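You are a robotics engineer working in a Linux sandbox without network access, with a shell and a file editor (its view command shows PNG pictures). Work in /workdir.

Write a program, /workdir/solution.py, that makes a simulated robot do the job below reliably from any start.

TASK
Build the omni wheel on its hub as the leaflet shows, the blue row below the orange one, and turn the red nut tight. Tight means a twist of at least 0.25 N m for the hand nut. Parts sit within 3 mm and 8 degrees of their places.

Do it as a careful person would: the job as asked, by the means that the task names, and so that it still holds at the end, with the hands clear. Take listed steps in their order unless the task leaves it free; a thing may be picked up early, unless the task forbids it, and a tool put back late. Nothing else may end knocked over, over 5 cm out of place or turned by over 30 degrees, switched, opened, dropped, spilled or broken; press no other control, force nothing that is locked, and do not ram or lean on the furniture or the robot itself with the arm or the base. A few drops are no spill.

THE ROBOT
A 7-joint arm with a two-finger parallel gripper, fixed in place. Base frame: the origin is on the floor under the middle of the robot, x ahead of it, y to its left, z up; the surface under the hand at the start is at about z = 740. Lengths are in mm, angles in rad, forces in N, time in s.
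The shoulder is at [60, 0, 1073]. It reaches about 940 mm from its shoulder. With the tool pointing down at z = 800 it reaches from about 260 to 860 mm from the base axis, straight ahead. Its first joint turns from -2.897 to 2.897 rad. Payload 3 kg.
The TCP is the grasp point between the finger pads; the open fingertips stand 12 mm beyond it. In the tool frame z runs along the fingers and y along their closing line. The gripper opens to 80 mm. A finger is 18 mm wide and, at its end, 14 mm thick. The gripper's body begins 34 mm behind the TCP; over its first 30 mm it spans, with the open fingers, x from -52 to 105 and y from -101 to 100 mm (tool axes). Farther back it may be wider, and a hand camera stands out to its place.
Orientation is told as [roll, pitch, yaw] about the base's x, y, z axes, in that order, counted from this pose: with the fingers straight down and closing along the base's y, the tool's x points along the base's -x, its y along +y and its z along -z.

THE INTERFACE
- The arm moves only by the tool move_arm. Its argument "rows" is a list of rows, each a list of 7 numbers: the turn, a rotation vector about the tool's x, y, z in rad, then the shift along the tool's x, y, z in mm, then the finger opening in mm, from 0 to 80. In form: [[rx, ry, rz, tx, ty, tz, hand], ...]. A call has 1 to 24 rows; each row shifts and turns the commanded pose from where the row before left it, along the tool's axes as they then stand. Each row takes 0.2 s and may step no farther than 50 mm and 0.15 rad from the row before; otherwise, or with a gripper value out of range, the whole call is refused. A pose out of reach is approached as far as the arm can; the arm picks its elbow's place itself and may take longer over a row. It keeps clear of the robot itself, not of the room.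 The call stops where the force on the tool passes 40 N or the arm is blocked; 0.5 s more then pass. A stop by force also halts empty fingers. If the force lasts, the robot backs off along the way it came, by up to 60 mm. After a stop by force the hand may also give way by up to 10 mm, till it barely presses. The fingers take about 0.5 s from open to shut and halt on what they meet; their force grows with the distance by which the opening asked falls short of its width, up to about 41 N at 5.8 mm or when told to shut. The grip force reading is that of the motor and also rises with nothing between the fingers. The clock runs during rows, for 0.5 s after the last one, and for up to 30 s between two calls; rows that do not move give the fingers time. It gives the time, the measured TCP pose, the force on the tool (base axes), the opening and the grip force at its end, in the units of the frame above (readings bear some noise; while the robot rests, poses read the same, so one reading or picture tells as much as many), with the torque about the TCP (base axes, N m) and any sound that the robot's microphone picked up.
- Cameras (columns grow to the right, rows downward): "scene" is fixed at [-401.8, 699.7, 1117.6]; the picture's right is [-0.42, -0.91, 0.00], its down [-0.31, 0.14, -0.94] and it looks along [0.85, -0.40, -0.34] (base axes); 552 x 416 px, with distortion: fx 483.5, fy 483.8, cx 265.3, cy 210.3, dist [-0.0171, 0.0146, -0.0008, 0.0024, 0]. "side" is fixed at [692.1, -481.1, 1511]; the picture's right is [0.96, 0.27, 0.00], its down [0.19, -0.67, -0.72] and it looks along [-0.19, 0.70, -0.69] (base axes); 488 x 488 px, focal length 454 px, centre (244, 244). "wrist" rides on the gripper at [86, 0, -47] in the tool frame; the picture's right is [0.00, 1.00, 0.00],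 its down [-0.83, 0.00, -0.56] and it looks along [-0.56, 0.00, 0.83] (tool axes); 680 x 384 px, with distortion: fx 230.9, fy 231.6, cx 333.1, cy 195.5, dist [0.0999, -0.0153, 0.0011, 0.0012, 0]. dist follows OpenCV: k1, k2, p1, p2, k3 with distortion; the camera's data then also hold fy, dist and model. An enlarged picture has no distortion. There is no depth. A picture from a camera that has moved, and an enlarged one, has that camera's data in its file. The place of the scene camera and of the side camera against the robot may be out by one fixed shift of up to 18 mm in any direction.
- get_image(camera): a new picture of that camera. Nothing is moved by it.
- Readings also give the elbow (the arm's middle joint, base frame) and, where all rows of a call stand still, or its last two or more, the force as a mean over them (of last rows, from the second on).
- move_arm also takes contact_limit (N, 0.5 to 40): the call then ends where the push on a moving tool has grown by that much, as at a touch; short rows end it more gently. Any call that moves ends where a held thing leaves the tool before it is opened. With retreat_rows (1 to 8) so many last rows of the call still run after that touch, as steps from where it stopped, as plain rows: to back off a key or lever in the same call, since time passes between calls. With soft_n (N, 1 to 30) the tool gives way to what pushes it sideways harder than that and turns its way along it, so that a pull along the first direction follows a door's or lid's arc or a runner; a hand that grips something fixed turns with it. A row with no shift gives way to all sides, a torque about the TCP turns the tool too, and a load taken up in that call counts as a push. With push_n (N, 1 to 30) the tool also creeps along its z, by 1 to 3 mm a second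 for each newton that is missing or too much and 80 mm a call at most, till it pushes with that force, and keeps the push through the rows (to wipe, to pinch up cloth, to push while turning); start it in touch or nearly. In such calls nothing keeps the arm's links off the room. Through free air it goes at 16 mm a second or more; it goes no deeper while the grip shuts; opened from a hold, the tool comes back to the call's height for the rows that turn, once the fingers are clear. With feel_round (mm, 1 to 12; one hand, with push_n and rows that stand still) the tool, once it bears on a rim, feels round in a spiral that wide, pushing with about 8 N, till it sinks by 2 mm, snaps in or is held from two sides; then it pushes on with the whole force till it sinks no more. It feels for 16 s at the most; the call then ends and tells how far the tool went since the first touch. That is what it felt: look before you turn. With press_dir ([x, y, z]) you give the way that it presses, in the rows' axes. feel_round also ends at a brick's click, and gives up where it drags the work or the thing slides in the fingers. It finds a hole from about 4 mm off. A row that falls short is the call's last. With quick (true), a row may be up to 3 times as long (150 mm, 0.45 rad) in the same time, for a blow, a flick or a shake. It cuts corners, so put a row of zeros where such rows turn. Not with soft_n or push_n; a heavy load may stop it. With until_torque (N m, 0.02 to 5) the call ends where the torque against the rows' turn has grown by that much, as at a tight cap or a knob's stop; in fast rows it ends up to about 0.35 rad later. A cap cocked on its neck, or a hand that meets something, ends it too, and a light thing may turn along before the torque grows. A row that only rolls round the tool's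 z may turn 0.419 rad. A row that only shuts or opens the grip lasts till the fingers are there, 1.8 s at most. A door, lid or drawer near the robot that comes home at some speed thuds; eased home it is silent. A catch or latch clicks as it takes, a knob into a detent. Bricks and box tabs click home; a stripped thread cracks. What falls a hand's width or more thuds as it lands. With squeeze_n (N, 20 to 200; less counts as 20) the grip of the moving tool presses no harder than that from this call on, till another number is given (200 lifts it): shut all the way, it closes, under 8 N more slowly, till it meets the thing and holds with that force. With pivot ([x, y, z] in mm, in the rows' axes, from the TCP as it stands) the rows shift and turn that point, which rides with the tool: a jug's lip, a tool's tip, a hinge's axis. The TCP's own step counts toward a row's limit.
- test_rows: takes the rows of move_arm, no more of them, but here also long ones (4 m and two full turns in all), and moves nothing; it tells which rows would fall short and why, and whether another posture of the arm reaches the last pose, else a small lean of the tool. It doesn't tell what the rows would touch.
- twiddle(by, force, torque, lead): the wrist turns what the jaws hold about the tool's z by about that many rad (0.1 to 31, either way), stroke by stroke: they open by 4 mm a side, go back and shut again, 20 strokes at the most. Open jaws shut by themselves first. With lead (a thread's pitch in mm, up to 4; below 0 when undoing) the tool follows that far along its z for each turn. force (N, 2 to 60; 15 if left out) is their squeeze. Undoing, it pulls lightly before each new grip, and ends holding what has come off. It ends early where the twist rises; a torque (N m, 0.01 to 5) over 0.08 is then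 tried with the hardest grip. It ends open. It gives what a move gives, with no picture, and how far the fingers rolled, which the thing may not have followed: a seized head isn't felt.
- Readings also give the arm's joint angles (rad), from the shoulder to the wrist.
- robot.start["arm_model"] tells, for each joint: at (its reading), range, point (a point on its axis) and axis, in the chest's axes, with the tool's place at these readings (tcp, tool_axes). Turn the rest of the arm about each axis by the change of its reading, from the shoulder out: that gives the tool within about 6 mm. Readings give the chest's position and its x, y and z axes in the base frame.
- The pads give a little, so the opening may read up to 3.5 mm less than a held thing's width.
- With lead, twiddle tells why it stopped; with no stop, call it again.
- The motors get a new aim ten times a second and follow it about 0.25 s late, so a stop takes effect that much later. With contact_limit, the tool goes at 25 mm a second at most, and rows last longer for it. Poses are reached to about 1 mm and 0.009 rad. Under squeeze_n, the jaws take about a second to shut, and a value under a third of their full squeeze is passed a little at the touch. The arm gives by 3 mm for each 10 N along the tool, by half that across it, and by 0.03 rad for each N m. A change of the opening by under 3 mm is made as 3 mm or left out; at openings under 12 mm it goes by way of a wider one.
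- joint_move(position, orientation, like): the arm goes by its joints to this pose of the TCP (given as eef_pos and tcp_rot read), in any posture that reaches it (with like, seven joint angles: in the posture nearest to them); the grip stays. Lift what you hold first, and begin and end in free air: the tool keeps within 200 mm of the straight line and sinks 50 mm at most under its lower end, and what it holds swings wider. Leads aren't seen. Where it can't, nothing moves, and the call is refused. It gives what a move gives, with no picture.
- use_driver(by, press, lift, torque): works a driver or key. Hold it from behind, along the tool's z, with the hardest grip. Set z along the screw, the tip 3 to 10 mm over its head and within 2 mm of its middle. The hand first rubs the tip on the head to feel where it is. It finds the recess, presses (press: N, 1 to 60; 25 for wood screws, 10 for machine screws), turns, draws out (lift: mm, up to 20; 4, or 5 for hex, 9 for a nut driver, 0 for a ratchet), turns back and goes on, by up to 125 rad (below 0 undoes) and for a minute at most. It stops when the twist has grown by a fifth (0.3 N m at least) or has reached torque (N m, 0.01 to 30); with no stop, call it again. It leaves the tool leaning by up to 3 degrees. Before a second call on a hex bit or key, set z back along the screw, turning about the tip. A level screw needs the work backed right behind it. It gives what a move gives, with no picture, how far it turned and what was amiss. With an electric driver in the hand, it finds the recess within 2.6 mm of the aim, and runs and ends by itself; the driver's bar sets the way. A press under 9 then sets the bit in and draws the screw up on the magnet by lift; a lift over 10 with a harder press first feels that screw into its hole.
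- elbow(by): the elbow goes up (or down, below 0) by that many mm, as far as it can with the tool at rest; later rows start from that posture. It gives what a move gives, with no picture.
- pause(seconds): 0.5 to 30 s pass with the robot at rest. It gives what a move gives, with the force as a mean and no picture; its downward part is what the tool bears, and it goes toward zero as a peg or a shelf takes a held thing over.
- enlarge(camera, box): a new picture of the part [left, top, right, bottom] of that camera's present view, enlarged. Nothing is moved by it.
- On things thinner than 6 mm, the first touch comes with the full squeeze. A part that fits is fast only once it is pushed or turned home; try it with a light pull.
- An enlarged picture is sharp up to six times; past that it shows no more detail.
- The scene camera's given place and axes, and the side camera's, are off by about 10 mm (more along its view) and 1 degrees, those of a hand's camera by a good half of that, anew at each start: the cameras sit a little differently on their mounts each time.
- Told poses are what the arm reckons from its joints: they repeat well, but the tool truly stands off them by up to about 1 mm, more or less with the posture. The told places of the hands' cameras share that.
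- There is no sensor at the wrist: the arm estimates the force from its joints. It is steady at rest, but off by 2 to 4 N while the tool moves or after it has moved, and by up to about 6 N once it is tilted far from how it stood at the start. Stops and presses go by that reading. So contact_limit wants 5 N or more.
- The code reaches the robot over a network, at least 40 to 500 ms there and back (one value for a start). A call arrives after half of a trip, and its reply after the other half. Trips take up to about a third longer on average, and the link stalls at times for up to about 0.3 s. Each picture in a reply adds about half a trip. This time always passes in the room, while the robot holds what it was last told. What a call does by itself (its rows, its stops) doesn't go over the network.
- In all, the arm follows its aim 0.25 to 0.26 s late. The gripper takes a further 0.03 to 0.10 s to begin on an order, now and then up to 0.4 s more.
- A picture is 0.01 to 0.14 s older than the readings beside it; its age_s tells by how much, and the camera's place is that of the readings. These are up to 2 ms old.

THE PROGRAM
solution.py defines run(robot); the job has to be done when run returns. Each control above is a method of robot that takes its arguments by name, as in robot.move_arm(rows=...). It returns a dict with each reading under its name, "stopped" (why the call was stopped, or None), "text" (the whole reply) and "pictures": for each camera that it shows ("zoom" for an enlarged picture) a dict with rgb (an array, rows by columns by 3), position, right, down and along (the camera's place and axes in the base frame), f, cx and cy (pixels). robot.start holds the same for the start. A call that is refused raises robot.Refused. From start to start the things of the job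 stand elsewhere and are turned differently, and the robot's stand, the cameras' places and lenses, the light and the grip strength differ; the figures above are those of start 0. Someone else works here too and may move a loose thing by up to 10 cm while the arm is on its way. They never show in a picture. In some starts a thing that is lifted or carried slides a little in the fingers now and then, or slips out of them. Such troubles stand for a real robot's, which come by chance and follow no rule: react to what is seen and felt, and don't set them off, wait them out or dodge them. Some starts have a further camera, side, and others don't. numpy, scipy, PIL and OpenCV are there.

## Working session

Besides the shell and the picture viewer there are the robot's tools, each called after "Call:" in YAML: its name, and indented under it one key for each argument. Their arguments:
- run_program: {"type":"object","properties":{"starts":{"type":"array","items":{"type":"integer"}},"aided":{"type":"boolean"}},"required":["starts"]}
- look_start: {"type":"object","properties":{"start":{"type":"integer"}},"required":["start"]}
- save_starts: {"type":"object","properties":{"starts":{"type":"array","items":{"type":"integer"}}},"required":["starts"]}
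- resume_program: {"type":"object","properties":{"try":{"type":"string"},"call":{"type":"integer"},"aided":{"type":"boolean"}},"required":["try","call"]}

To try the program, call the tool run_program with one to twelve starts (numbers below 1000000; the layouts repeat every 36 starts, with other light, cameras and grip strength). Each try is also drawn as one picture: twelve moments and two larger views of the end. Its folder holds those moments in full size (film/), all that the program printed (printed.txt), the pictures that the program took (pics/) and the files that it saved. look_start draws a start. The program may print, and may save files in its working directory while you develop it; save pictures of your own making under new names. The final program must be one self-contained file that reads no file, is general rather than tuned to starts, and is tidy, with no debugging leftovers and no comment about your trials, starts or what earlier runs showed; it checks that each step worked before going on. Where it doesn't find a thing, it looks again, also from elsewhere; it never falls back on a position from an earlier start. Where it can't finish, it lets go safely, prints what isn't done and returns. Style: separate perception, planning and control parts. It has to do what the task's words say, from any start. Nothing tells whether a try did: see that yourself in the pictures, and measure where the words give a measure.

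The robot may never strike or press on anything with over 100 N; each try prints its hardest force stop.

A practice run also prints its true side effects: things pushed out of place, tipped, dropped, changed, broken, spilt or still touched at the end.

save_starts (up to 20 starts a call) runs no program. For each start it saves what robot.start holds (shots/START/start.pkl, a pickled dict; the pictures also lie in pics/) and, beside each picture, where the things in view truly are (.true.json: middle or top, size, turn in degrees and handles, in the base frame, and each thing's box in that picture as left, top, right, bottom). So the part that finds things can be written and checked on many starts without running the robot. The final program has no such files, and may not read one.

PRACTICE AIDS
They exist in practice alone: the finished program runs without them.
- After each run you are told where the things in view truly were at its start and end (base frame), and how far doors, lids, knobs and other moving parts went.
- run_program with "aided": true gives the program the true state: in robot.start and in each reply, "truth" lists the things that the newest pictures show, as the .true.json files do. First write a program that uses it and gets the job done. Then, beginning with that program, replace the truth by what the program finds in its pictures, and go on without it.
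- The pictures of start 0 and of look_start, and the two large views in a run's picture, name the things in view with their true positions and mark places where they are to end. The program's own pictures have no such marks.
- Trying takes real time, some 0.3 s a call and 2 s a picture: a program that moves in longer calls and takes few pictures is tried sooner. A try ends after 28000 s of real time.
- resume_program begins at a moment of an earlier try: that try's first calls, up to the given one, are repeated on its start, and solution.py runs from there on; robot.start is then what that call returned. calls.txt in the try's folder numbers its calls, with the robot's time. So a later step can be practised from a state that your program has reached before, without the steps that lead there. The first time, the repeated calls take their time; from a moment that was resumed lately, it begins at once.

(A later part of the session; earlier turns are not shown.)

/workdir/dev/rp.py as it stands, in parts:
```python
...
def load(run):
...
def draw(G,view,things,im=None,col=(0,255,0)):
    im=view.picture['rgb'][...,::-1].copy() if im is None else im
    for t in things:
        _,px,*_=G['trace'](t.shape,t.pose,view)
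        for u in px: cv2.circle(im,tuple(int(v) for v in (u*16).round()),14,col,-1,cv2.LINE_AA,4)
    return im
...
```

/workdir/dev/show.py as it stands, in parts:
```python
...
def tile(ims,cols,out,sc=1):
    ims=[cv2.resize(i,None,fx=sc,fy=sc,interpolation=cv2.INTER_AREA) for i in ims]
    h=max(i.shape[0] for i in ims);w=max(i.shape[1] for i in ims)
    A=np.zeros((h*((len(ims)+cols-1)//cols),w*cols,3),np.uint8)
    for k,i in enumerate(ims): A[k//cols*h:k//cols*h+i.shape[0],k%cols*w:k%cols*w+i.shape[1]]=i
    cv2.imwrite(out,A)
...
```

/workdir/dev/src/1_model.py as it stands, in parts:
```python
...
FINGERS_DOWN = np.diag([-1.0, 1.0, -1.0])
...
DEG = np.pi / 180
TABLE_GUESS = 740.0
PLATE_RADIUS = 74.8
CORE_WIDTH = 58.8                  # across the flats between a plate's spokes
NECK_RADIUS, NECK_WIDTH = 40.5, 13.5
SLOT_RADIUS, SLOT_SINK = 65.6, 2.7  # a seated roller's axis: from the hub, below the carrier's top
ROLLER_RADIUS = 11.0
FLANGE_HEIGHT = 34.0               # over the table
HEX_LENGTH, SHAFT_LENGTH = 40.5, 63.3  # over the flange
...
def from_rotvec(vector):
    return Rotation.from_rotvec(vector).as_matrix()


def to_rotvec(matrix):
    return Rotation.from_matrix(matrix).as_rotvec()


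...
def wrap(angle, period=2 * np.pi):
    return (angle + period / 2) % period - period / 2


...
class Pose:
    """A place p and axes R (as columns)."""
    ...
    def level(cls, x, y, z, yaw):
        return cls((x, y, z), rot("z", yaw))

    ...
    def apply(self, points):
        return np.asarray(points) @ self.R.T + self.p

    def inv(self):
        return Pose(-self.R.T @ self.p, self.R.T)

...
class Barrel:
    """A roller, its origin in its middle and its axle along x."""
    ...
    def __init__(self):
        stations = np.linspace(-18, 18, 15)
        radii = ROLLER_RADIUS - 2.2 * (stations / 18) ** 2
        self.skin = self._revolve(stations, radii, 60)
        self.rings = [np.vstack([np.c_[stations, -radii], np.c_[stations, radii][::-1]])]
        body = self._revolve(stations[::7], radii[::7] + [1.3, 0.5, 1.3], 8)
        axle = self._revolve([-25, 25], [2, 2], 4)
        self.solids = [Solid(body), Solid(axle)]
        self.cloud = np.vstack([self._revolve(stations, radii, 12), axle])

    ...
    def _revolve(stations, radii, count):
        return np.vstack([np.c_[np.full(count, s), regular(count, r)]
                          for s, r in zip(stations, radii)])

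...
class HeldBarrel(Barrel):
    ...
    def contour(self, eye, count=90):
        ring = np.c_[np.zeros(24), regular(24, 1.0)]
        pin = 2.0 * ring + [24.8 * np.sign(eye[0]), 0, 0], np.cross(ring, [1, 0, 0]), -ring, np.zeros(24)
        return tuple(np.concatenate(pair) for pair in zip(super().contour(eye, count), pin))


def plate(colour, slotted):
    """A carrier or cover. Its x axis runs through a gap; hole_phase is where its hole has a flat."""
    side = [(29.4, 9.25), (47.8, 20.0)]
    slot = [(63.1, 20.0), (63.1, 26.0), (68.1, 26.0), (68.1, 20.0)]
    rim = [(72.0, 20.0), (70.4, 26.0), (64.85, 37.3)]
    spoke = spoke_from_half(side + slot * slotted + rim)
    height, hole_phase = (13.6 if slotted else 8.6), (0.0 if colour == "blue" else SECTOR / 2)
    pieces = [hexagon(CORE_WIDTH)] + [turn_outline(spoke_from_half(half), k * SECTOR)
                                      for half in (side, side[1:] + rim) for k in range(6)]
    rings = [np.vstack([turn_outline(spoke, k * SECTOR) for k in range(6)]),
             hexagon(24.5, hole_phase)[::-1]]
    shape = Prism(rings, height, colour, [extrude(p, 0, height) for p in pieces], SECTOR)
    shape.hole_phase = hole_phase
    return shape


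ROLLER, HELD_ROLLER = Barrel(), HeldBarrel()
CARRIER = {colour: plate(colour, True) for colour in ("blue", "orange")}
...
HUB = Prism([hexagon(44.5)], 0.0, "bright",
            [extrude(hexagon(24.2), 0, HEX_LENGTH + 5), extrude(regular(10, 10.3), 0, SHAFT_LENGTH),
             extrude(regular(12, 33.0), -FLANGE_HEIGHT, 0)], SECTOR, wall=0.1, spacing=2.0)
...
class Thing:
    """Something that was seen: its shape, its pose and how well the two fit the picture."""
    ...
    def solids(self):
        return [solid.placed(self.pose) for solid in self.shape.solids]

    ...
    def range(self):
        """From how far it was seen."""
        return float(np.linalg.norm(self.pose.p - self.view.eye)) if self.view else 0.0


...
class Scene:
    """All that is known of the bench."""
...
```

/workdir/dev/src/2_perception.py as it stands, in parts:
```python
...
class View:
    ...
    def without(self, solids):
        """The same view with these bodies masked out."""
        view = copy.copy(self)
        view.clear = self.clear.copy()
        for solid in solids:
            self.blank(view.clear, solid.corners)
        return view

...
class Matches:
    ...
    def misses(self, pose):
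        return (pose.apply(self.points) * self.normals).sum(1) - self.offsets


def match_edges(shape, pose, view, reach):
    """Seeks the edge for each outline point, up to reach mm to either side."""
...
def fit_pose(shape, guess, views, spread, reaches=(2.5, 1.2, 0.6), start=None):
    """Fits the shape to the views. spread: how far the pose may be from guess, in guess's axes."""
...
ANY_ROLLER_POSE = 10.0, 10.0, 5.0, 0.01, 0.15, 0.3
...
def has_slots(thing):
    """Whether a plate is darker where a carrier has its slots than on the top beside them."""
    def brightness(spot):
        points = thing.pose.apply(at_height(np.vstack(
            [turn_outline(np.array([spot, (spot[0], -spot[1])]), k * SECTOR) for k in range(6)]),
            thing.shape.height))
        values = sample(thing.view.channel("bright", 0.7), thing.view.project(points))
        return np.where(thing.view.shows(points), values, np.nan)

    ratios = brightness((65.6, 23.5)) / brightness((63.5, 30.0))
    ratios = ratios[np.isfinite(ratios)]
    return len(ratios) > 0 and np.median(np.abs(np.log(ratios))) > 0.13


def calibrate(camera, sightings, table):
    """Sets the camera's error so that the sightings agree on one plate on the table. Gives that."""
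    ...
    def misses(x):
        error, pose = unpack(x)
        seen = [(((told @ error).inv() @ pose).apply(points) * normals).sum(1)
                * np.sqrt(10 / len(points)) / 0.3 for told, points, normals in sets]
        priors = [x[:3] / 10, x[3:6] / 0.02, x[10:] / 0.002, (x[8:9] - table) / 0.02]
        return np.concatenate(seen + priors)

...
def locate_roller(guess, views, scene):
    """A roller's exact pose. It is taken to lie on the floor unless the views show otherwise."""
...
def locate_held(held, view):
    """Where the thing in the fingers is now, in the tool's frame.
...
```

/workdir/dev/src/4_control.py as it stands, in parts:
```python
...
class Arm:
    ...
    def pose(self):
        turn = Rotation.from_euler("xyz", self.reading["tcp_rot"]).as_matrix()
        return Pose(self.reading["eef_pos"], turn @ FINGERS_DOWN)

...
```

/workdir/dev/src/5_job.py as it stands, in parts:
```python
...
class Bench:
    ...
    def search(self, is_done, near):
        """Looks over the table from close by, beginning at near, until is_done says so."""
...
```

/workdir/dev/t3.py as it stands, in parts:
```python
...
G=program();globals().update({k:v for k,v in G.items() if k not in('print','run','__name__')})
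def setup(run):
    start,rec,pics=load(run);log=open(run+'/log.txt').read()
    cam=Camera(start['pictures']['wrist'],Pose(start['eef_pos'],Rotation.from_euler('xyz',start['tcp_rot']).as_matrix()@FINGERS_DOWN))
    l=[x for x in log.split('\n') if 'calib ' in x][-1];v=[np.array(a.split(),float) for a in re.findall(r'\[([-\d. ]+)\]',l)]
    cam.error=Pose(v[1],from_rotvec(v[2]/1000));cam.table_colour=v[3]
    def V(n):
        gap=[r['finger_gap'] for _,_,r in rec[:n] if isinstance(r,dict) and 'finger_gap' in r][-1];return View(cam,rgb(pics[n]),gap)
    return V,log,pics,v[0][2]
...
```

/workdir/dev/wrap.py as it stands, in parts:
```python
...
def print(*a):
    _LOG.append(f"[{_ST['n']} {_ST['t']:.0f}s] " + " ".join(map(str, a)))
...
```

```bash
cd /workdir && python - <<'E'
import sys;sys.path.insert(0,'dev');from ed import *
sub(M,[("PLATE_RADIUS = 74.8","PLATE_RADIUS = 74.4"),("CORE_WIDTH = 58.8 ","CORE_WIDTH = 58.2 "),("= 65.6, 2.7","= 65.0, 2.7"),
("side = [(29.4, 9.25), (47.8, 20.0)]","side = [(29.1, 9.1), (47.65, 19.95)]"),
("slot = [(63.1, 20.0), (63.1, 26.0), (68.1, 26.0), (68.1, 20.0)]","slot = [(62.65, 19.95), (62.65, 25.9), (67.45, 25.9), (67.45, 19.95)]"),
("rim = [(72.0, 20.0), (70.4, 26.0), (64.85, 37.3)]","rim = [(71.55, 19.95), (69.97, 25.85), (64.5, 37.1)]")])
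sub(P,[("brightness((65.6, 23.5)) / brightness((63.5, 30.0))","brightness((SLOT_RADIUS, 23.5)) / brightness((63.0, 30.0))")])
E
cat >> dev/t3.py <<'E'
def setup2(run):
    V,log,pics,tb=setup(run);start,rec,_=load(run)
    l=[x for x in log.split('\n') if 'calib ' in x][-1];m=re.search(r'\[(\d+) .*calib 4 (\w+) \[([-\d. ]+)\] yaw ([-\d.]+)',l)
    shape=G['_SHAPES'][m[2]];pose=Pose.level(*np.array(m[3].split(),float),float(m[4])*DEG)
    ns=[r['pictures']['zoom']['n'] for n,k,r in rec[:int(m[1])] if n=='enlarge'][:4]
    ss=[fit_pose(shape,pose,[V(n)],(3,3,3,.02,.02,.05)) for n in ns]
    for _ in range(2): calibrate(ss[0].view.camera,ss,tb)
    return V,log,pics,tb
E
python dev/t15.py | cut -c1-220
cat > dev/t16.py <<'E'
import sys;sys.path.insert(0,'dev');from t3 import *
np.set_printoptions(precision=2,suppress=True,linewidth=200)
D=[]
for s in ('013_start0','013_start2','013_start16','014_start22','014_start5'):
    V,log,pics,tb=setup2(f'runs/{s}')
    for m in list(re.finditer(r'\[(\d+) \d+s\]  measured roller \[([-\d. ]+)\] yaw ([-\d.]+)',log))[:6]:
        n=int(m[1]);p=np.array(m[2].split(),float)
        if p[2]<tb+13: D.append((V(n),V(max(k for k in pics if k<n)),Pose.level(p[0],p[1],tb+11,float(m[3])*DEG),tb))
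def model(L,r,e,ch):
    B=Barrel();st=np.linspace(-L+ch,L-ch,15);ra=r-(r-e)*(st/L)**2
    if ch: st=np.r_[-L,st,L];ra=np.r_[e-ch,ra,e-ch]
    B.skin=B._revolve(st,ra,60);return B
print(len(D))
for par in [(18,11,8.8,0),(18,10.9,8.7,0),(18,10.8,8.6,0),(18,10.7,8.5,0),(18,10.6,8.4,0),(18,10.5,8.3,0),(17.5,10.5,8.3,0),(17.7,10.7,8.5,0),(18,10.7,8.2,0),(18.3,10.8,8.4,0),(18.5,10.9,8.5,1),(19,10.9,8.3,1)]:
    B=model(*par);o=[]
    for v,w,g,tb in D:
        t=fit_pose(B,g,[v],(10,10,5,.01,.001,.3));m=match_edges(B,t.pose,v,.5);u=fit_pose(B,g,[w,v],ANY_ROLLER_POSE)
        o.append((t.pose.p[2]-tb,np.median(np.abs(m.misses(t.pose)))*100,u.pose.p[2]-tb,u.pose.tilt/DEG,u.quality*100))
    print(par,np.median(o,0).round(2),np.std(o,0))
E
python dev/t16.py
```

```text
runs/014_start0 blueCarrier cost 3.62 [-0.01  0.38  0.79] {'hole': -0.04, 'core': 0.02, 'neck': -0.01, 'gap': 0.01, 'slotend': -0.02, 'slotin': 0.01, 'slotout': 0.04, 'rim1': -0.01, 'rim2': 0.05}
runs/014_start5 blueCover cost 3.83 [0.16 0.43 0.92] {'hole': -0.12, 'core': -0.05, 'neck': -0.09, 'gap': -0.09, 'slotend': -0.0, 'slotin': 0.0, 'slotout': -0.0, 'rim1': -0.08, 'rim2': -0.01}
runs/014_start22 blueCarrier cost 5.38 [0.03 0.33 0.79] {'hole': -0.06, 'core': 0.01, 'neck': -0.01, 'gap': 0.0, 'slotend': -0.01, 'slotin': 0.06, 'slotout': -0.01, 'rim1': 0.03, 'rim2': 0.07}
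runs/014_start11 blueCarrier cost 2.39 [-0.01  0.48  1.04] {'hole': 0.01, 'core': -0.0, 'neck': 0.01, 'gap': 0.04, 'slotend': 0.03, 'slotin': -0.01, 'slotout': 0.08, 'rim1': 0.02, 'rim2': 0.05}
runs/013_start2 blueCarrier cost 20.6 [0.22 0.39 1.15] {'hole': -0.01, 'core': -0.02, 'neck': -0.01, 'gap': 0.04, 'slotend': 0.03, 'slotin': -0.1, 'slotout': 0.14, 'rim1': -0.12, 'rim2': -0.07}
runs/013_start16 blueCover cost 3.01 [0.06 0.36 0.87] {'hole': -0.17, 'core': -0.09, 'neck': -0.12, 'gap': -0.12, 'slotend': 0.0, 'slotin': 0.0, 'slotout': 0.0, 'rim1': -0.06, 'rim2': -0.03}
30
(18, 11, 8.8, 0) [10.32  2.8  10.31  0.48 75.  ] [ 0.71  1.82  1.19  2.57 10.85]
(18, 10.9, 8.7, 0) [10.88  2.97 11.08  0.41 83.89] [0.54 2.17 0.37 1.52 9.5 ]
(18, 10.8, 8.6, 0) [11.5   4.29 11.76  1.37 85.56] [0.52 2.32 0.35 1.16 6.34]
(18, 10.7, 8.5, 0) [12.12  6.3  12.54  2.07 85.  ] [0.58 2.75 0.45 1.3  7.23]
(18, 10.6, 8.4, 0) [12.84  7.85 13.38  2.72 76.67] [ 0.59  2.34  0.54  1.57 13.86]
(18, 10.5, 8.3, 0) [13.74  8.02 14.25  3.24 69.44] [ 0.59  2.22  0.65  1.87 19.94]
(17.5, 10.5, 8.3, 0) [14.16  4.55 14.26  0.72 65.56] [ 0.64  2.21  0.6   1.27 22.16]
(17.7, 10.7, 8.5, 0) [12.7   3.08 12.57  0.18 82.22] [0.55 2.14 0.38 1.37 8.94]
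(18, 10.7, 8.2, 0) [12.95  7.03 12.88  0.57 81.11] [ 0.56  1.54  0.48  1.16 11.88]
(18.3, 10.8, 8.4, 0) [11.62  6.76 12.06  2.   85.56] [0.46 1.66 0.39 1.37 6.98]
(18.5, 10.9, 8.5, 1) [11.64  6.45 10.97  1.95 85.  ] [0.51 1.86 0.39 0.95 6.67]
(19, 10.9, 8.3, 1) [11.23  4.99 11.15  0.42 82.22] [0.48 1.7  0.36 1.   8.45]
```

```bash
cd /workdir && python - <<'E'
import sys;sys.path.insert(0,'dev');from ed import *
sub(M,[("ROLLER_RADIUS = 11.0","ROLLER_RADIUS = 10.9"),("ring + [24.8 *","ring + [PIN_END *"),("FLANGE_HEIGHT = 34.0 ","PIN_END = 24.8\nFLANGE_HEIGHT = 34.0 ")])
E
cat > dev/t17.py <<'E'
import sys;sys.path.insert(0,'dev');from t3 import *
np.set_printoptions(precision=2,suppress=True,linewidth=200)
def toolof(r): return Pose(r['eef_pos'],Rotation.from_euler('xyz',r['tcp_rot']).as_matrix()@FINGERS_DOWN)
def cases(runs):
  for s in runs:
    V,log,pics,tb=setup2(f'runs/{s}');start,rec,_=load(f'runs/{s}');rec=[x for x in rec if isinstance(x[2],dict)]
    for m in list(re.finditer(r'\[(\d+) \d+s\]  measured roller \[([-\d. ]+)\] yaw ([-\d.]+).*\n\[(\d+) \d+s\]  picked final=True.*\n\[(\d+) \d+s\]   held.*\n\[(\d+) \d+s\]   held',log))[:6]:
        n=int(m[1]);p=np.array(m[2].split(),float)
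        if p[2]>tb+17: continue
        sc=Scene(table=tb+(4 if p[2]>tb+13.5 else 0))
        t=locate_roller(Pose.level(p[0],p[1],p[2],float(m[3])*DEG),[V(max(k for k in pics if k<n)),V(n)],sc)
        tool=toolof(rec[int(m[4])-2][2]);h=tool.inv()@t.pose
        h=Pose([h.p[0],0,h.p[2]],h.R)
        yield s,h,V(int(m[5])),V(int(m[6]))
if __name__=='__main__':
  C=list(cases(['014_start0','014_start22','014_start5','014_start11']))
  for pin in (24.6,24.8,25.0):
    G['PIN_END']=pin;o=[]
    for s,h,v,w in C:
        f=locate_held(Thing(ROLLER,h),v);b=fit_pose(ROLLER,v.tool@f.pose,[v],(4,.5,4,.01,.1,.01),(1.5,.8,.4,.15));bp=v.tool.inv()@b.pose
        o.append(np.r_[f.pose.p-h.p,to_rotvec(f.pose.R@h.R.T)[1]/DEG,f.quality,bp.p-h.p,to_rotvec(bp.R@h.R.T)[1]/DEG,b.quality])
        if pin==24.8: print(s,h.p,o[-1])
    print(pin,np.median(o,0),np.std(o,0))
E
python dev/t17.py
```

```text
24.6 [ 0.73  0.34 -0.13  0.36  0.9   0.58  0.34 -0.02  0.45  0.72] [0.42 0.11 0.34 0.74 0.09 0.35 0.13 0.32 0.66 0.11]
014_start0 [0.09 0.   5.31] [1.12 0.09 0.05 0.52 0.97 0.95 0.08 0.13 0.31 0.62]
014_start0 [-0.44  0.    5.14] [ 1.77  0.1  -0.67  2.7   0.78  1.2   0.08 -0.42  1.28  0.47]
014_start0 [0.   0.   5.33] [1.22 0.11 0.18 0.82 0.9  0.85 0.13 0.33 0.1  0.5 ]
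014_start0 [0.09 0.   5.73] [ 1.11  0.1  -0.32  0.51  0.95  1.1   0.11 -0.32  0.48  0.53]
014_start22 [0.42 0.   5.9 ] [ 0.87  0.33 -0.21  0.01  0.96  0.04  0.32  0.31 -0.82  0.73]
014_start22 [0.22 0.   5.91] [ 0.21  0.37  0.11  0.2   0.94  0.41  0.38 -0.01  0.44  0.7 ]
014_start22 [0.36 0.   6.32] [ 0.46  0.3  -0.17  1.41  0.77  0.27  0.31 -0.02  1.05  0.77]
014_start22 [0.49 0.   6.06] [ 0.86  0.36 -0.49  0.67  0.97  0.31  0.36 -0.11 -0.04  0.8 ]
014_start22 [-0.13  0.    5.63] [ 0.8   0.35 -0.14  0.56  0.97  0.39  0.35  0.13  0.03  0.78]
014_start22 [-0.1   0.    5.25] [ 0.9   0.36 -0.35  0.76  0.97  0.36  0.36  0.    0.1   0.8 ]
014_start5 [-0.08  0.    6.22] [ 1.13  0.3  -0.61  1.68  0.82  0.91  0.33 -0.43  1.27  0.72]
014_start5 [-0.21  0.    5.71] [ 1.09  0.31 -0.64  1.65  0.88  0.81  0.34 -0.43  1.14  0.67]
014_start5 [-0.22  0.    5.33] [ 0.8   0.28 -0.31  0.51  0.9   0.53  0.32 -0.13  0.27  0.7 ]
014_start5 [-1.03  0.    5.98] [ 1.45  0.34 -0.32  1.28  0.78  0.39  0.5   0.42  0.43  0.58]
014_start5 [-0.32  0.    5.67] [ 1.47  0.42 -0.49  1.45  0.75  1.17  0.46 -0.3   1.17  0.52]
014_start5 [-0.18  0.    5.49] [ 1.83  0.26 -1.47  3.02  0.93  1.05  0.38 -0.91  2.13  0.77]
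014_start11 [-0.06  0.    6.01] [ 0.86  0.34 -0.39  1.12  0.68  0.56  0.34 -0.15  0.6   0.68]
24.8 [ 1.09  0.31 -0.32  0.82  0.9   0.56  0.34 -0.11  0.44  0.7 ] [0.41 0.11 0.37 0.8  0.09 0.35 0.12 0.33 0.67 0.11]
25.0 [ 1.3   0.27 -0.56  1.32  0.9   0.68  0.34 -0.09  0.53  0.68] [0.42 0.1  0.42 0.88 0.09 0.35 0.12 0.33 0.7  0.1 ]
```

```bash
cd /workdir && cat > dev/t18.py <<'E'
import sys;sys.path.insert(0,'dev');from t3 import *
np.set_printoptions(precision=2,suppress=True,linewidth=200)
def toolof(r): return Pose(r['eef_pos'],Rotation.from_euler('xyz',r['tcp_rot']).as_matrix()@FINGERS_DOWN)
run=sys.argv[1];a,b=map(int,sys.argv[2:4])
start,rec,_=load(run);rec=[x for x in rec if isinstance(x[2],dict)]
cmd=toolof(start);last=cmd
for i,(n,k,r) in enumerate(rec):
    if n!='move_arm': continue
    c=Pose()
    for row in k['rows']: c=c@Pose(row[3:6],from_rotvec(row[:3]))
    cmd=cmd@c;p=toolof(r);fromlast=last@c
    if a<=i+1<=b: print(i+1,len(k['rows']),{x:y for x,y in k.items() if x!='rows'},p.p,'step',last.R@c.p,'err vs chain',p.p-cmd.p,'err vs last',p.p-fromlast.p,(to_rotvec(p.R@fromlast.R.T)/DEG),r['ft_force'],r['stopped'])
    if r['stopped'] or 'push_n' in k: cmd=p
    last=p
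E
python dev/t18.py runs/014_start22 150 228 | cut -c1-220; python - <<'E'
import sys;sys.path.insert(0,'/workdir/dev');from rp import *
start,rec,pics=load('/workdir/runs/014_start22')
print(rec[222][2]['text']);print(rec[223][2]['text'])
E
```

```text
151 4 {} [518.5 481.7 801.8] step [  -7.08   -7.11 -118.45] err vs chain [-1.62 -0.01 -4.8 ] err vs last [0.68 0.11 0.05] [0.09 0.07 0.28] [-1.1, 0.7, -0.6] None
153 3 {} [516.3 479.6 785.5] step [ -2.43  -1.8  -16.64] err vs chain [-1.43 -0.33 -4.46] err vs last [ 0.23 -0.3   0.34] [-0.1  -0.21  0.01] [-0.2, 1.0, -1.3] None
154 7 {'contact_limit': 8.0} [513.3 476.4 757.5] step [ -3.02  -3.62 -27.6 ] err vs chain [-1.37  0.02 -4.85] err vs last [ 0.02  0.42 -0.4 ] [0. 0. 0.] [-2.4, 1.1, 1.4] None
155 2 {} [513.2 476.5 757.6] step [0. 0. 0.] err vs chain [-1.47  0.12 -4.75] err vs last [-0.1  0.1  0.1] [0. 0. 0.] [-2.4, 0.9, 1.4] None
156 4 {} [513.1 476.6 802.9] step [-0.04  0.09 45.  ] err vs chain [-1.57  0.22 -4.45] err vs last [-0.06  0.01  0.3 ] [0. 0. 0.] [-1.1, 1.6, -1.3] None
159 12 {} [416.5 477.4 817.1] step [-96.55   0.85  13.6 ] err vs chain [-1.64 -0.36 -3.95] err vs last [-0.05 -0.05  0.6 ] [-0.05  0.32  0.23] [-0.5, 0.3, -0.8] None
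161 2 {} [417.2 477.8 804.8] step [  0.21   0.39 -11.75] err vs chain [-1.2  -0.38 -4.5 ] err vs last [ 0.49  0.01 -0.55] [ 0.16 -0.3  -0.46] [-0.7, 0.6, -0.3] None
162 4 {'contact_limit': 15.0} [417.2 478.2 791.8] step [  0.07   0.04 -13.5 ] err vs chain [-1.27 -0.02 -4.  ] err vs last [-0.07  0.36  0.5 ] [ 0.03  0.11 -0.  ] [-0.5, 0.6, 1.1] None
164 2 {} [417.2 478.2 791.8] step [0. 0. 0.] err vs chain [-1.27 -0.02 -4.  ] err vs last [0. 0. 0.] [-0.14 -0.08  0.02] [-0.6, 0.7, 0.7] None
165 4 {} [426.9 488.8 834.6] step [ 9.78 10.9  42.55] err vs chain [-1.36 -0.21 -3.77] err vs last [-0.08 -0.3   0.25] [ 0.11 -0.03 -0.02] [-0.7, 1.0, -1.3] None
168 22 {} [337.  211.9 919.5] step [ -90.2  -276.82   84.87] err vs chain [-0.64 -0.45 -3.78] err vs last [ 0.3  -0.08  0.03] [-0.06  0.16  0.31] [-0.2, 1.8, 0.0] None
171 4 {} [331.6 223.7 803. ] step [  -6.13   12.05 -117.02] err vs chain [-0.26 -0.87 -3.26] err vs last [ 0.73 -0.25  0.52] [ 0.08 -0.02 -0.28] [-1.3, 1.1, 1.4] None
173 3 {} [330.  223.4 785.6] step [ -1.42  -0.12 -16.98] err vs chain [-0.47 -1.05 -3.68] err vs last [-0.18 -0.18 -0.42] [-0.34 -0.2   0.07] [0.3, 0.9, 0.5] None
174 7 {'contact_limit': 8.0} [330.3 224.  757.4] step [  0.14  -0.02 -28.  ] err vs chain [-0.27 -0.59 -3.88] err vs last [ 0.16  0.62 -0.2 ] [0. 0. 0.] [-0.6, 1.2, 0.4] None
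175 2 {} [330.2 224.  757.5] step [0. 0. 0.] err vs chain [-0.37 -0.59 -3.78] err vs last [-0.1  0.   0.1] [ 0.22  0.19 -0.  ] [-1.6, 0.9, -0.4] None
176 4 {} [330.  224.  802.6] step [-0.13 -0.05 45.  ] err vs chain [-0.36 -0.46 -3.68] err vs last [-0.07  0.05  0.1 ] [0. 0. 0.] [-1.2, 0.2, -0.8] None
179 19 {} [351.7 459.4 816.5] step [ 20.89 235.64  13.67] err vs chain [-0.35 -0.6  -3.92] err vs last [ 0.81 -0.24  0.23] [ 0.12 -0.02 -0.12] [-1.1, 1.0, 0.4] None
181 2 {} [349.3 460.  805.4] step [ -1.77   0.96 -10.76] err vs chain [-1.   -0.96 -4.26] err vs last [-0.63 -0.36 -0.34] [ 0.15 -0.05  0.02] [-0.6, 1.8, 0.1] None
182 4 {'contact_limit': 15.0} [349.  460.8 793.1] step [  0.06   0.08 -13.5 ] err vs chain [-1.37 -0.2  -3.06] err vs last [-0.36  0.72  1.2 ] [-0.04  0.04  0.  ] [-1.8, 0.9, 2.2] None
184 2 {} [349.4 460.3 791.9] step [0. 0. 0.] err vs chain [-0.97 -0.7  -4.26] err vs last [ 0.4 -0.5 -1.2] [0. 0. 0.] [-0.7, 1.0, 0.9] None
185 4 {} [340.2 469.9 834.9] step [-8.94  9.68 43.03] err vs chain [-1.18 -0.89 -4.25] err vs last [-0.26 -0.08 -0.03] [-0.12 -0.04  0.  ] [-0.2, 1.4, -0.5] None
188 24 {} [651.8 350.3 920. ] step [ 310.39 -120.66   84.84] err vs chain [ 0.28  0.69 -4.19] err vs last [1.21 1.06 0.26] [-0.21  0.25 -0.05] [-1.8, 0.7, 0.6] None
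189 2 {} [664.9 344.4 921.5] step [13.51 -5.24  1.88] err vs chain [-0.11  0.05 -4.62] err vs last [-0.41 -0.66 -0.38] [ 0.33 -0.11  0.  ] [-0.2, 0.1, 0.5] None
192 4 {} [672.1 355.4 802.8] step [   7.53   11.44 -118.97] err vs chain [-0.8  -0.12 -4.36] err vs last [-0.33 -0.44  0.27] [ 0.01 -0.    0.24] [-0.1, 0.6, 0.1] None
194 3 {} [672.5 356.4 785.1] step [  0.24   0.79 -17.02] err vs chain [-0.7   0.12 -5.03] err vs last [ 0.16  0.21 -0.68] [-0.11  0.15  0.08] [-0.2, 2.1, 1.6] None
195 7 {'contact_limit': 8.0} [672.5 356.1 756.9] step [ -0.05   0.07 -28.  ] err vs chain [-0.8  -0.23 -5.23] err vs last [ 0.05 -0.37 -0.2 ] [0. 0. 0.] [-0.1, 0.9, 0.2] None
196 2 {} [672.6 356.1 757. ] step [0. 0. 0.] err vs chain [-0.7  -0.23 -5.13] err vs last [0.1 0.  0.1] [0. 0. 0.] [0.1, 1.1, 0.0] None
197 4 {} [672.1 356.3 802.4] step [ 0.03 -0.14 45.  ] err vs chain [-0.99  0.09 -4.73] err vs last [-0.53  0.34  0.4 ] [0. 0. 0.] [-0.5, 1.0, 0.2] None
200 15 {} [334.5 398.6 814.9] step [-337.96   41.08   14.14] err vs chain [-0.82 -0.86 -4.5 ] err vs last [ 0.36  1.22 -1.64] [ 0.03 -0.11 -0.17] [0.8, 1.3, 0.2] None
202 2 {} [333.7 396.2 804.6] step [ -0.42  -2.34 -10.35] err vs chain [-1.23 -0.91 -4.45] err vs last [-0.38 -0.06  0.05] [-0.21 -0.03 -0.07] [-0.2, 1.5, 0.5] None
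203 4 {'contact_limit': 15.0} [334.2 395.5 791.9] step [  0.02   0.   -13.5 ] err vs chain [-0.79 -1.65 -3.65] err vs last [ 0.48 -0.7   0.8 ] [-0.11 -0.03  0.  ] [0.9, 1.3, 1.8] None
205 2 {} [334.3 395.9 791.7] step [0. 0. 0.] err vs chain [-0.69 -1.25 -3.85] err vs last [ 0.1  0.4 -0.2] [0. 0. 0.] [0.5, 1.1, 2.1] None
206 4 {} [319.7 391.7 833.6] step [-14.73  -4.48  42.28] err vs chain [-0.45 -0.81 -4.18] err vs last [ 0.13  0.28 -0.38] [0. 0. 0.] [0.2, 1.1, 0.4] None
209 10 {} [410.7  98.5 919.8] step [  91.42 -292.86   86.96] err vs chain [-0.   -0.54 -3.8 ] err vs last [-0.42 -0.34 -0.76] [ 0.38  0.13 -0.27] [-0.5, -0.4, -0.2] None
212 4 {} [406.2 111.3 802. ] step [  -4.81   12.98 -117.96] err vs chain [-0.22 -0.47 -3.59] err vs last [ 0.31 -0.18  0.16] [-0.03 -0.01  0.55] [-0.9, 2.0, 0.8] None
214 3 {} [406.6 112.5 784.9] step [ -0.08   0.8  -16.96] err vs chain [ 0.18 -0.05 -3.73] err vs last [ 0.48  0.4  -0.14] [-0.5  -0.28 -0.01] [-1.0, 0.8, 0.7] None
215 2 {} [406.  112.3 785. ] step [-0.79  0.    0.  ] err vs chain [ 0.37 -0.25 -3.63] err vs last [ 0.19 -0.2   0.1 ] [ 0.24  0.1  -0.26] [-0.5, 0.0, 0.4] None
216 7 {'contact_limit': 8.0} [405.8 112.2 756.7] step [ -0.11   0.26 -28.  ] err vs chain [ 0.24 -0.7  -3.94] err vs last [-0.09 -0.36 -0.3 ] [0. 0. 0.] [0.2, 0.5, -0.4] None
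217 2 {} [405.8 112.2 756.7] step [0. 0. 0.] err vs chain [ 0.24 -0.7  -3.94] err vs last [0. 0. 0.] [0. 0. 0.] [-0.1, 0.9, 0.4] None
218 4 {} [405.2 112.1 801.7] step [ 0.08 -0.19 45.  ] err vs chain [-0.38 -0.47 -3.93] err vs last [-0.68  0.09  0.  ] [0. 0. 0.] [-1.1, 1.0, -0.1] None
221 11 {} [382.5 349.1 816.6] step [-22.92 236.95  14.7 ] err vs chain [-0.75 -0.44 -4.42] err vs last [0.22 0.05 0.2 ] [-0.04 -0.04 -0.05] [-0.3, -1.1, 1.7] None
223 2 {} [381.4 349.  804.3] step [ -1.06   0.34 -12.26] err vs chain [-0.8  -0.92 -4.45] err vs last [-0.04 -0.44 -0.04] [-0.03 -0.11 -0.13] [-0.8, -0.1, -0.1] None
224 4 {'contact_limit': 15.0} [381.9 348.9 791.2] step [  0.01   0.04 -13.5 ] err vs chain [-0.29 -1.12 -4.05] err vs last [ 0.49 -0.14  0.4 ] [-0.01 -0.06 -0.23] [0.7, -2.6, 3.3] None
226 2 {} [381.4 349.6 791.2] step [0. 0. 0.] err vs chain [-0.79 -0.42 -4.05] err vs last [-0.5  0.7  0. ] [0.01 0.06 0.63] [-0.4, 0.0, 0.5] None
227 5 {} [378.4 334.2 832.7] step [ -2.98 -15.13  42.28] err vs chain [-0.77 -0.53 -4.77] err vs last [-0.02 -0.27 -0.78] [-0.01 -0.06 -0.  ] [0.2, 0.4, 1.1] None
t: 296.6
eef_pos: [381.4, 349.0, 804.3]
tcp_rot: [-0.349, -0.022, 2.88]
ft_force: [-0.8, -0.1, -0.1]
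moment: [0.0, -0.02, 0.01]
finger_gap: 20.0
grip_force: 39.1
joint angles: [0.185, 0.422, 0.637, 2.608, 0.403, -0.108, -2.539]
elbow: [237.9, 83.0, 1333.9]
joints allow a turn about the tool's z of: [5.411, -2.443]
chest position: [-0.1, -0.0, 1073.0]
chest axes: [[1.0, 0.0, 0.0], [0.0, 1.0, 0.0], [0.0, 0.0, 1.0]]
t: 298.1
eef_pos: [381.9, 348.9, 791.2]
tcp_rot: [-0.349, -0.021, 2.876]
ft_force: [0.7, -2.6, 3.3]
moment: [-0.03, -0.01, -0.2]
finger_gap: 20.0
grip_force: 38.7
joint angles: [0.209, 0.466, 0.607, 2.594, 0.393, -0.141, -2.543]
elbow: [248.0, 87.8, 1324.8]
joints allow a turn about the tool's z of: [5.411, -2.618]
chest position: [-0.1, -0.1, 1073.0]
chest axes: [[1.0, 0.0, 0.0], [0.0, 1.0, 0.0001], [0.0, -0.0001, 1.0]]
```

```bash
cd /workdir && cat > dev/t19.py <<'E'
import sys;sys.path.insert(0,'dev');from t17 import *
C=list(cases(['014_start0','014_start22','014_start5','014_start11','013_start0','013_start2','013_start16']))
print(len(C))
H=G['HELD_ROLLER']
for r,e,L,pin in [(10.9,8.7,18,24.8),(11,8.8,18,24.8),(11,8.8,18,24.6),(11,8.8,18,24.4),(11,8.7,18,24.6),(10.9,8.8,18,24.6),(10.9,8.8,18,24.4),(11,8.8,18.2,24.8),(11,8.8,17.8,24.6),(11,8.8,17.6,24.4)]:
    st=np.linspace(-L,L,15);H.skin=H._revolve(st,r-(r-e)*(st/L)**2,60);G['PIN_END']=pin;o=[]
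    for s,h,v,w in C:
      for u in (v,w):
        f=fit_pose(H,u.tool@h,[u],(4,.5,4,.01,.1,.01),(1.5,.8,.4,.15));p=u.tool.inv()@f.pose
        o.append(np.r_[p.p-h.p,to_rotvec(p.R@h.R.T)[1]/DEG,f.quality])
    o=np.array(o);print((r,e,L,pin),np.median(o,0),1.48*np.median(np.abs(o-np.median(o,0)),0),np.abs(o-np.median(o,0)).max(0))
ims=[]
for s,h,v,w in C[::4][:6]:
    f=fit_pose(H,w.tool@h,[w],(4,.5,4,.01,.1,.01),(1.5,.8,.4,.15));ims.append(draw(G,w,[f]))
tile(ims,3,'dev/m.png',0.7)
E
python dev/t19.py
```

```text
24
(10.9, 8.7, 18, 24.8) [ 0.87  0.26 -0.26  0.82  0.89] [0.35 0.12 0.25 0.66 0.12] [ 3.84  0.45  9.52 18.76  0.42]
(11, 8.8, 18, 24.8) [0.24 0.31 0.18 0.61 0.87] [0.39 0.1  0.27 0.63 0.11] [ 4.38  0.51  9.13 18.8   0.45]
(11, 8.8, 18, 24.6) [-0.06  0.32  0.35  0.19  0.87] [0.39 0.16 0.3  0.57 0.11] [ 4.36  0.4   9.11 19.01  0.43]
(11, 8.8, 18, 24.4) [-0.3   0.32  0.55 -0.22  0.85] [0.44 0.22 0.28 0.37 0.12] [11.07  0.35  5.09  6.77  0.72]
(11, 8.7, 18, 24.6) [0.53 0.29 0.01 0.43 0.87] [0.37 0.1  0.27 0.67 0.11] [ 1.33  0.44  9.53 19.07  0.45]
(10.9, 8.8, 18, 24.6) [0.02 0.32 0.32 0.23 0.89] [0.43 0.14 0.29 0.66 0.1 ] [ 1.22  0.4   9.16 19.51  0.42]
(10.9, 8.8, 18, 24.4) [-0.19  0.33  0.5  -0.15  0.86] [0.51 0.2  0.28 0.46 0.1 ] [ 1.13  0.42  8.84 20.06  0.42]
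(11, 8.8, 18.2, 24.8) [-0.38  0.32  0.54  0.31  0.88] [0.42 0.22 0.27 0.65 0.12] [ 4.41  0.43  8.7  18.99  0.45]
(11, 8.8, 17.8, 24.6) [0.65 0.29 0.04 0.5  0.86] [0.41 0.09 0.28 0.63 0.12] [ 2.51  0.43  9.44 18.7   0.43]
(11, 8.8, 17.6, 24.4) [ 0.99  0.26 -0.19  0.44  0.85] [0.4  0.11 0.28 0.59 0.12] [1.42 0.45 1.45 2.3  0.78]
```

View /workdir/dev/m.png

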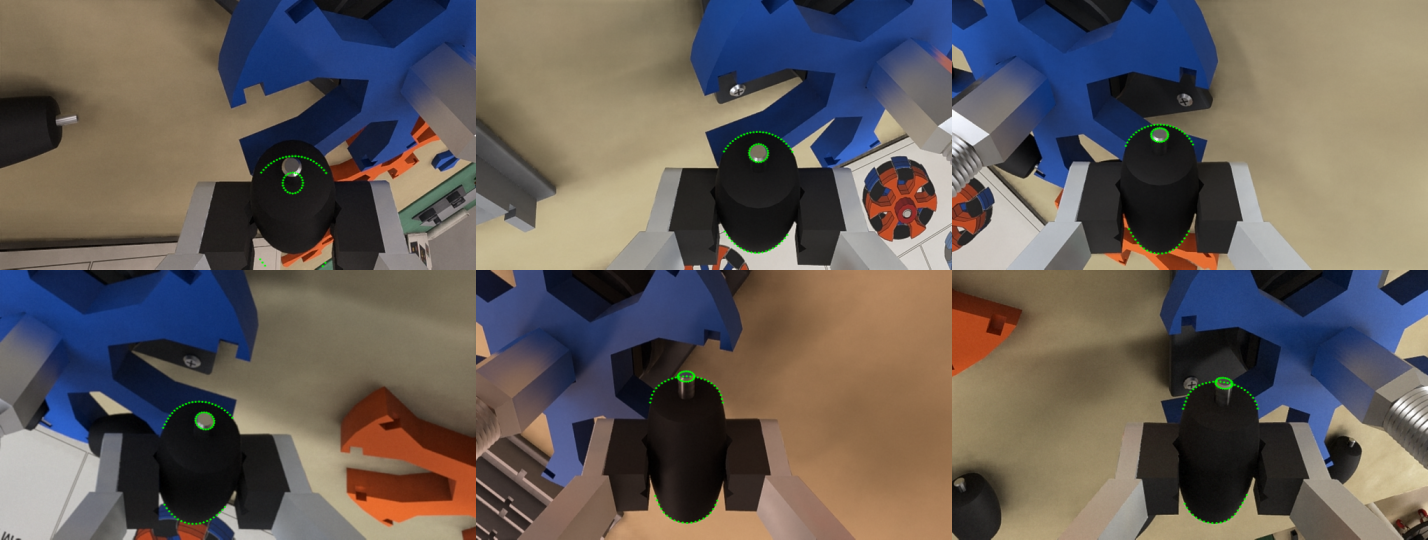

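```bash
cd /workdir && python - <<'E'
import sys;sys.path.insert(0,'dev');from ed import *
sub(M,[("ROLLER_RADIUS - 2.2 *","ROLLER_RADIUS - 2.1 *"),("PIN_END = 24.8\n",""),("ring + [PIN_END *","ring + [24.7 *")])
E
cat > dev/t20.py <<'E'
import sys;sys.path.insert(0,'dev');from t17 import *
for s in ['014_start0','014_start22','014_start5','014_start11']:
    V,log,pics,tb=setup2(f'runs/{s}')
    for m in re.finditer(r'\[(\d+) \d+s\]   held \[([-\d. ]+)\].*\n\[(\d+) \d+s\]   carrier \[([-\d. ]+)\] ([-\d.]+).*\n(?:.*stop.*\n)?\[(\d+) \d+s\]   inslots.*kin (.*)\n.*\n(?:.*carrier.*\n.*(SEAT.*))?',log):
        v,w=V(int(m[3])),V(int(m[6]));p=np.array(m[4].split(),float);C=CARRIER['blue']
        hub=Thing(HUB,Pose.level(p[0],p[1],tb+34,float(m[5])*DEG));g=hub.pose
        hp=np.array(m[2].split(),float)
        def hide(u): return u.without(hub.solids()[:2]+Thing(ROLLER,u.tool@Pose(hp)).solids())
        a=fit_pose(C,g,[hide(v)],(1,1,.05,.002,.002,.04))
        b=fit_pose(C,a.pose,[hide(w)],(1,1,5,.1,.1,.04),(4,2.5,1.2,.6))
        pt=a.pose.inv().apply(w.tool.apply(hp))
        print(s,m[6],'q',round(a.quality,2),round(b.quality,2),'d',b.pose.p-a.pose.p,'tilt',round(b.pose.tilt/DEG,1),'dyaw',round(wrap(b.pose.yaw-a.pose.yaw)/DEG,1),'seat dz',round((b.pose.apply(pt)-a.pose.apply(pt))[2],1),'kin',m[7],(m[8] or '')[:60])
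E
python dev/t20.py
```

```text
014_start0 132 q 1.0 1.0 d [ 0.67 -0.34  4.75] tilt 12.6 dyaw 0.5 seat dz -9.9 kin [ 1.2 -0.6  1.3] SEAT False off [-0.2 -1.4  2.4] axle [-5.7  7. ] q 0.73
014_start0 315 q 0.96 0.8 d [-0.37 -0.06  1.84] tilt 4.9 dyaw -0.5 seat dz -3.8 kin [-0.3  0.2  0.6] SEAT True off [ 1.   0.6 -0. ] axle [-0.7  1.5] q 0.76
014_start0 335 q 0.91 0.56 d [-0.49  0.72  2.89] tilt 9.1 dyaw -0.2 seat dz -7.8 kin [ 0.5 -1.1  2.2] SEAT True off [ 0.6  0.  -0.3] axle [-0.6  1.2] q 0.71
014_start0 355 q 1.0 0.75 d [-0.3   0.26  0.28] tilt 0.3 dyaw -0.1 seat dz -0.1 kin [-0.3 -0.4  0.5] SEAT False off [-2.2  0.4 -1.2] axle [ 0.6 -2.2] q 0.66
014_start22 123 q 0.86 1.0 d [ 0.22 -1.34  5.21] tilt 13.6 dyaw 1.0 seat dz -10.8 kin [ 0.7 -1.5  0.5] SEAT True off [ 0.2 -0.1 -0.3] axle [-0.5  1.2] q 0.73
014_start22 143 q 0.97 0.96 d [ 0.03 -0.04  2.17] tilt 4.6 dyaw 0.8 seat dz -3.0 kin [ 0.4 -0.4  1.3] SEAT True off [ 0.8 -0.1 -0. ] axle [-0.1  0.7] q 0.74
014_start22 163 q 0.93 0.93 d [0.01 0.09 0.47] tilt 1.2 dyaw -0.5 seat dz -0.7 kin [-0.3 -0.5  0.5] SEAT True off [-0.4 -0.3  0.1] axle [ 0.4 -1. ] q 0.71
014_start22 183 q 0.97 1.0 d [1.   0.06 1.69] tilt 3.6 dyaw 0.3 seat dz -2.4 kin [-0.1 -0.8  1.8] SEAT True off [ 0.7  0.8 -0.3] axle [-0.2  1.3] q 0.71
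014_start22 204 q 0.91 1.0 d [0.39 0.24 0.2 ] tilt 0.2 dyaw 0.1 seat dz 0.1 kin [0.7 0.4 1.2] SEAT True off [-1.7  0.2 -1.2] axle [ 0.6 -2.3] q 0.72
014_start22 225 q 0.84 0.96 d [-0.26 -0.41  2.42] tilt 6.0 dyaw -0.2 seat dz -4.5 kin [0.5 0.  1.1] SEAT True off [-0.3  0.1 -0.5] axle [ 0.4 -1.4] q 0.80
014_start5 121 q 0.82 0.97 d [ 0.53 -0.39  0.97] tilt 1.0 dyaw 0.3 seat dz -0.0 kin [0.5 0.  0.2] SEAT True off [ 1.3  0.2 -0.8] axle [-1.1  1.6] q 0.63
014_start5 141 q 0.93 0.93 d [-0.42  0.46  1.19] tilt 1.4 dyaw 0.0 seat dz -0.3 kin [-0.1  0.1  0.2] SEAT True off [-1.   0.2 -0.4] axle [ 0.6 -1.8] q 0.68
014_start5 161 q 0.8 0.79 d [-1.25  0.72  4.43] tilt 11.0 dyaw 0.2 seat dz -8.5 kin [-0.9 -1.4  2.2] SEAT True off [-1.   0.1 -1. ] axle [ 0.  -1.4] q 0.69
014_start5 181 q 0.87 0.75 d [-0.16 -0.49  0.46] tilt 0.4 dyaw -0.5 seat dz 0.1 kin [-0.2  0.4  0.9] SEAT True off [-2.2  0.2 -0.5] axle [0.  0.9] q 0.64
014_start5 202 q 0.79 0.73 d [ 0.08 -0.19  2.88] tilt 6.1 dyaw -0.4 seat dz -4.1 kin [-0.1  0.   1. ] SEAT True off [-1.   0.3 -0.4] axle [ 0.3 -1.1] q 0.71
014_start5 223 q 0.81 0.85 d [ 0.57 -1.96  5.37] tilt 12.7 dyaw 0.8 seat dz -9.8 kin [ 0.4 -2.2  1.1] SEAT False off [ 1.2 -1.1  1.4] axle [-7.6  8.7] q 0.74
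014_start11 152 q 0.95 0.96 d [-0.14 -0.34  0.22] tilt 1.2 dyaw 0.1 seat dz -1.0 kin [0.3 0.1 0.8] SEAT True off [-1.1  0.3 -0.2] axle [-0.  -0.7] q 0.69
```

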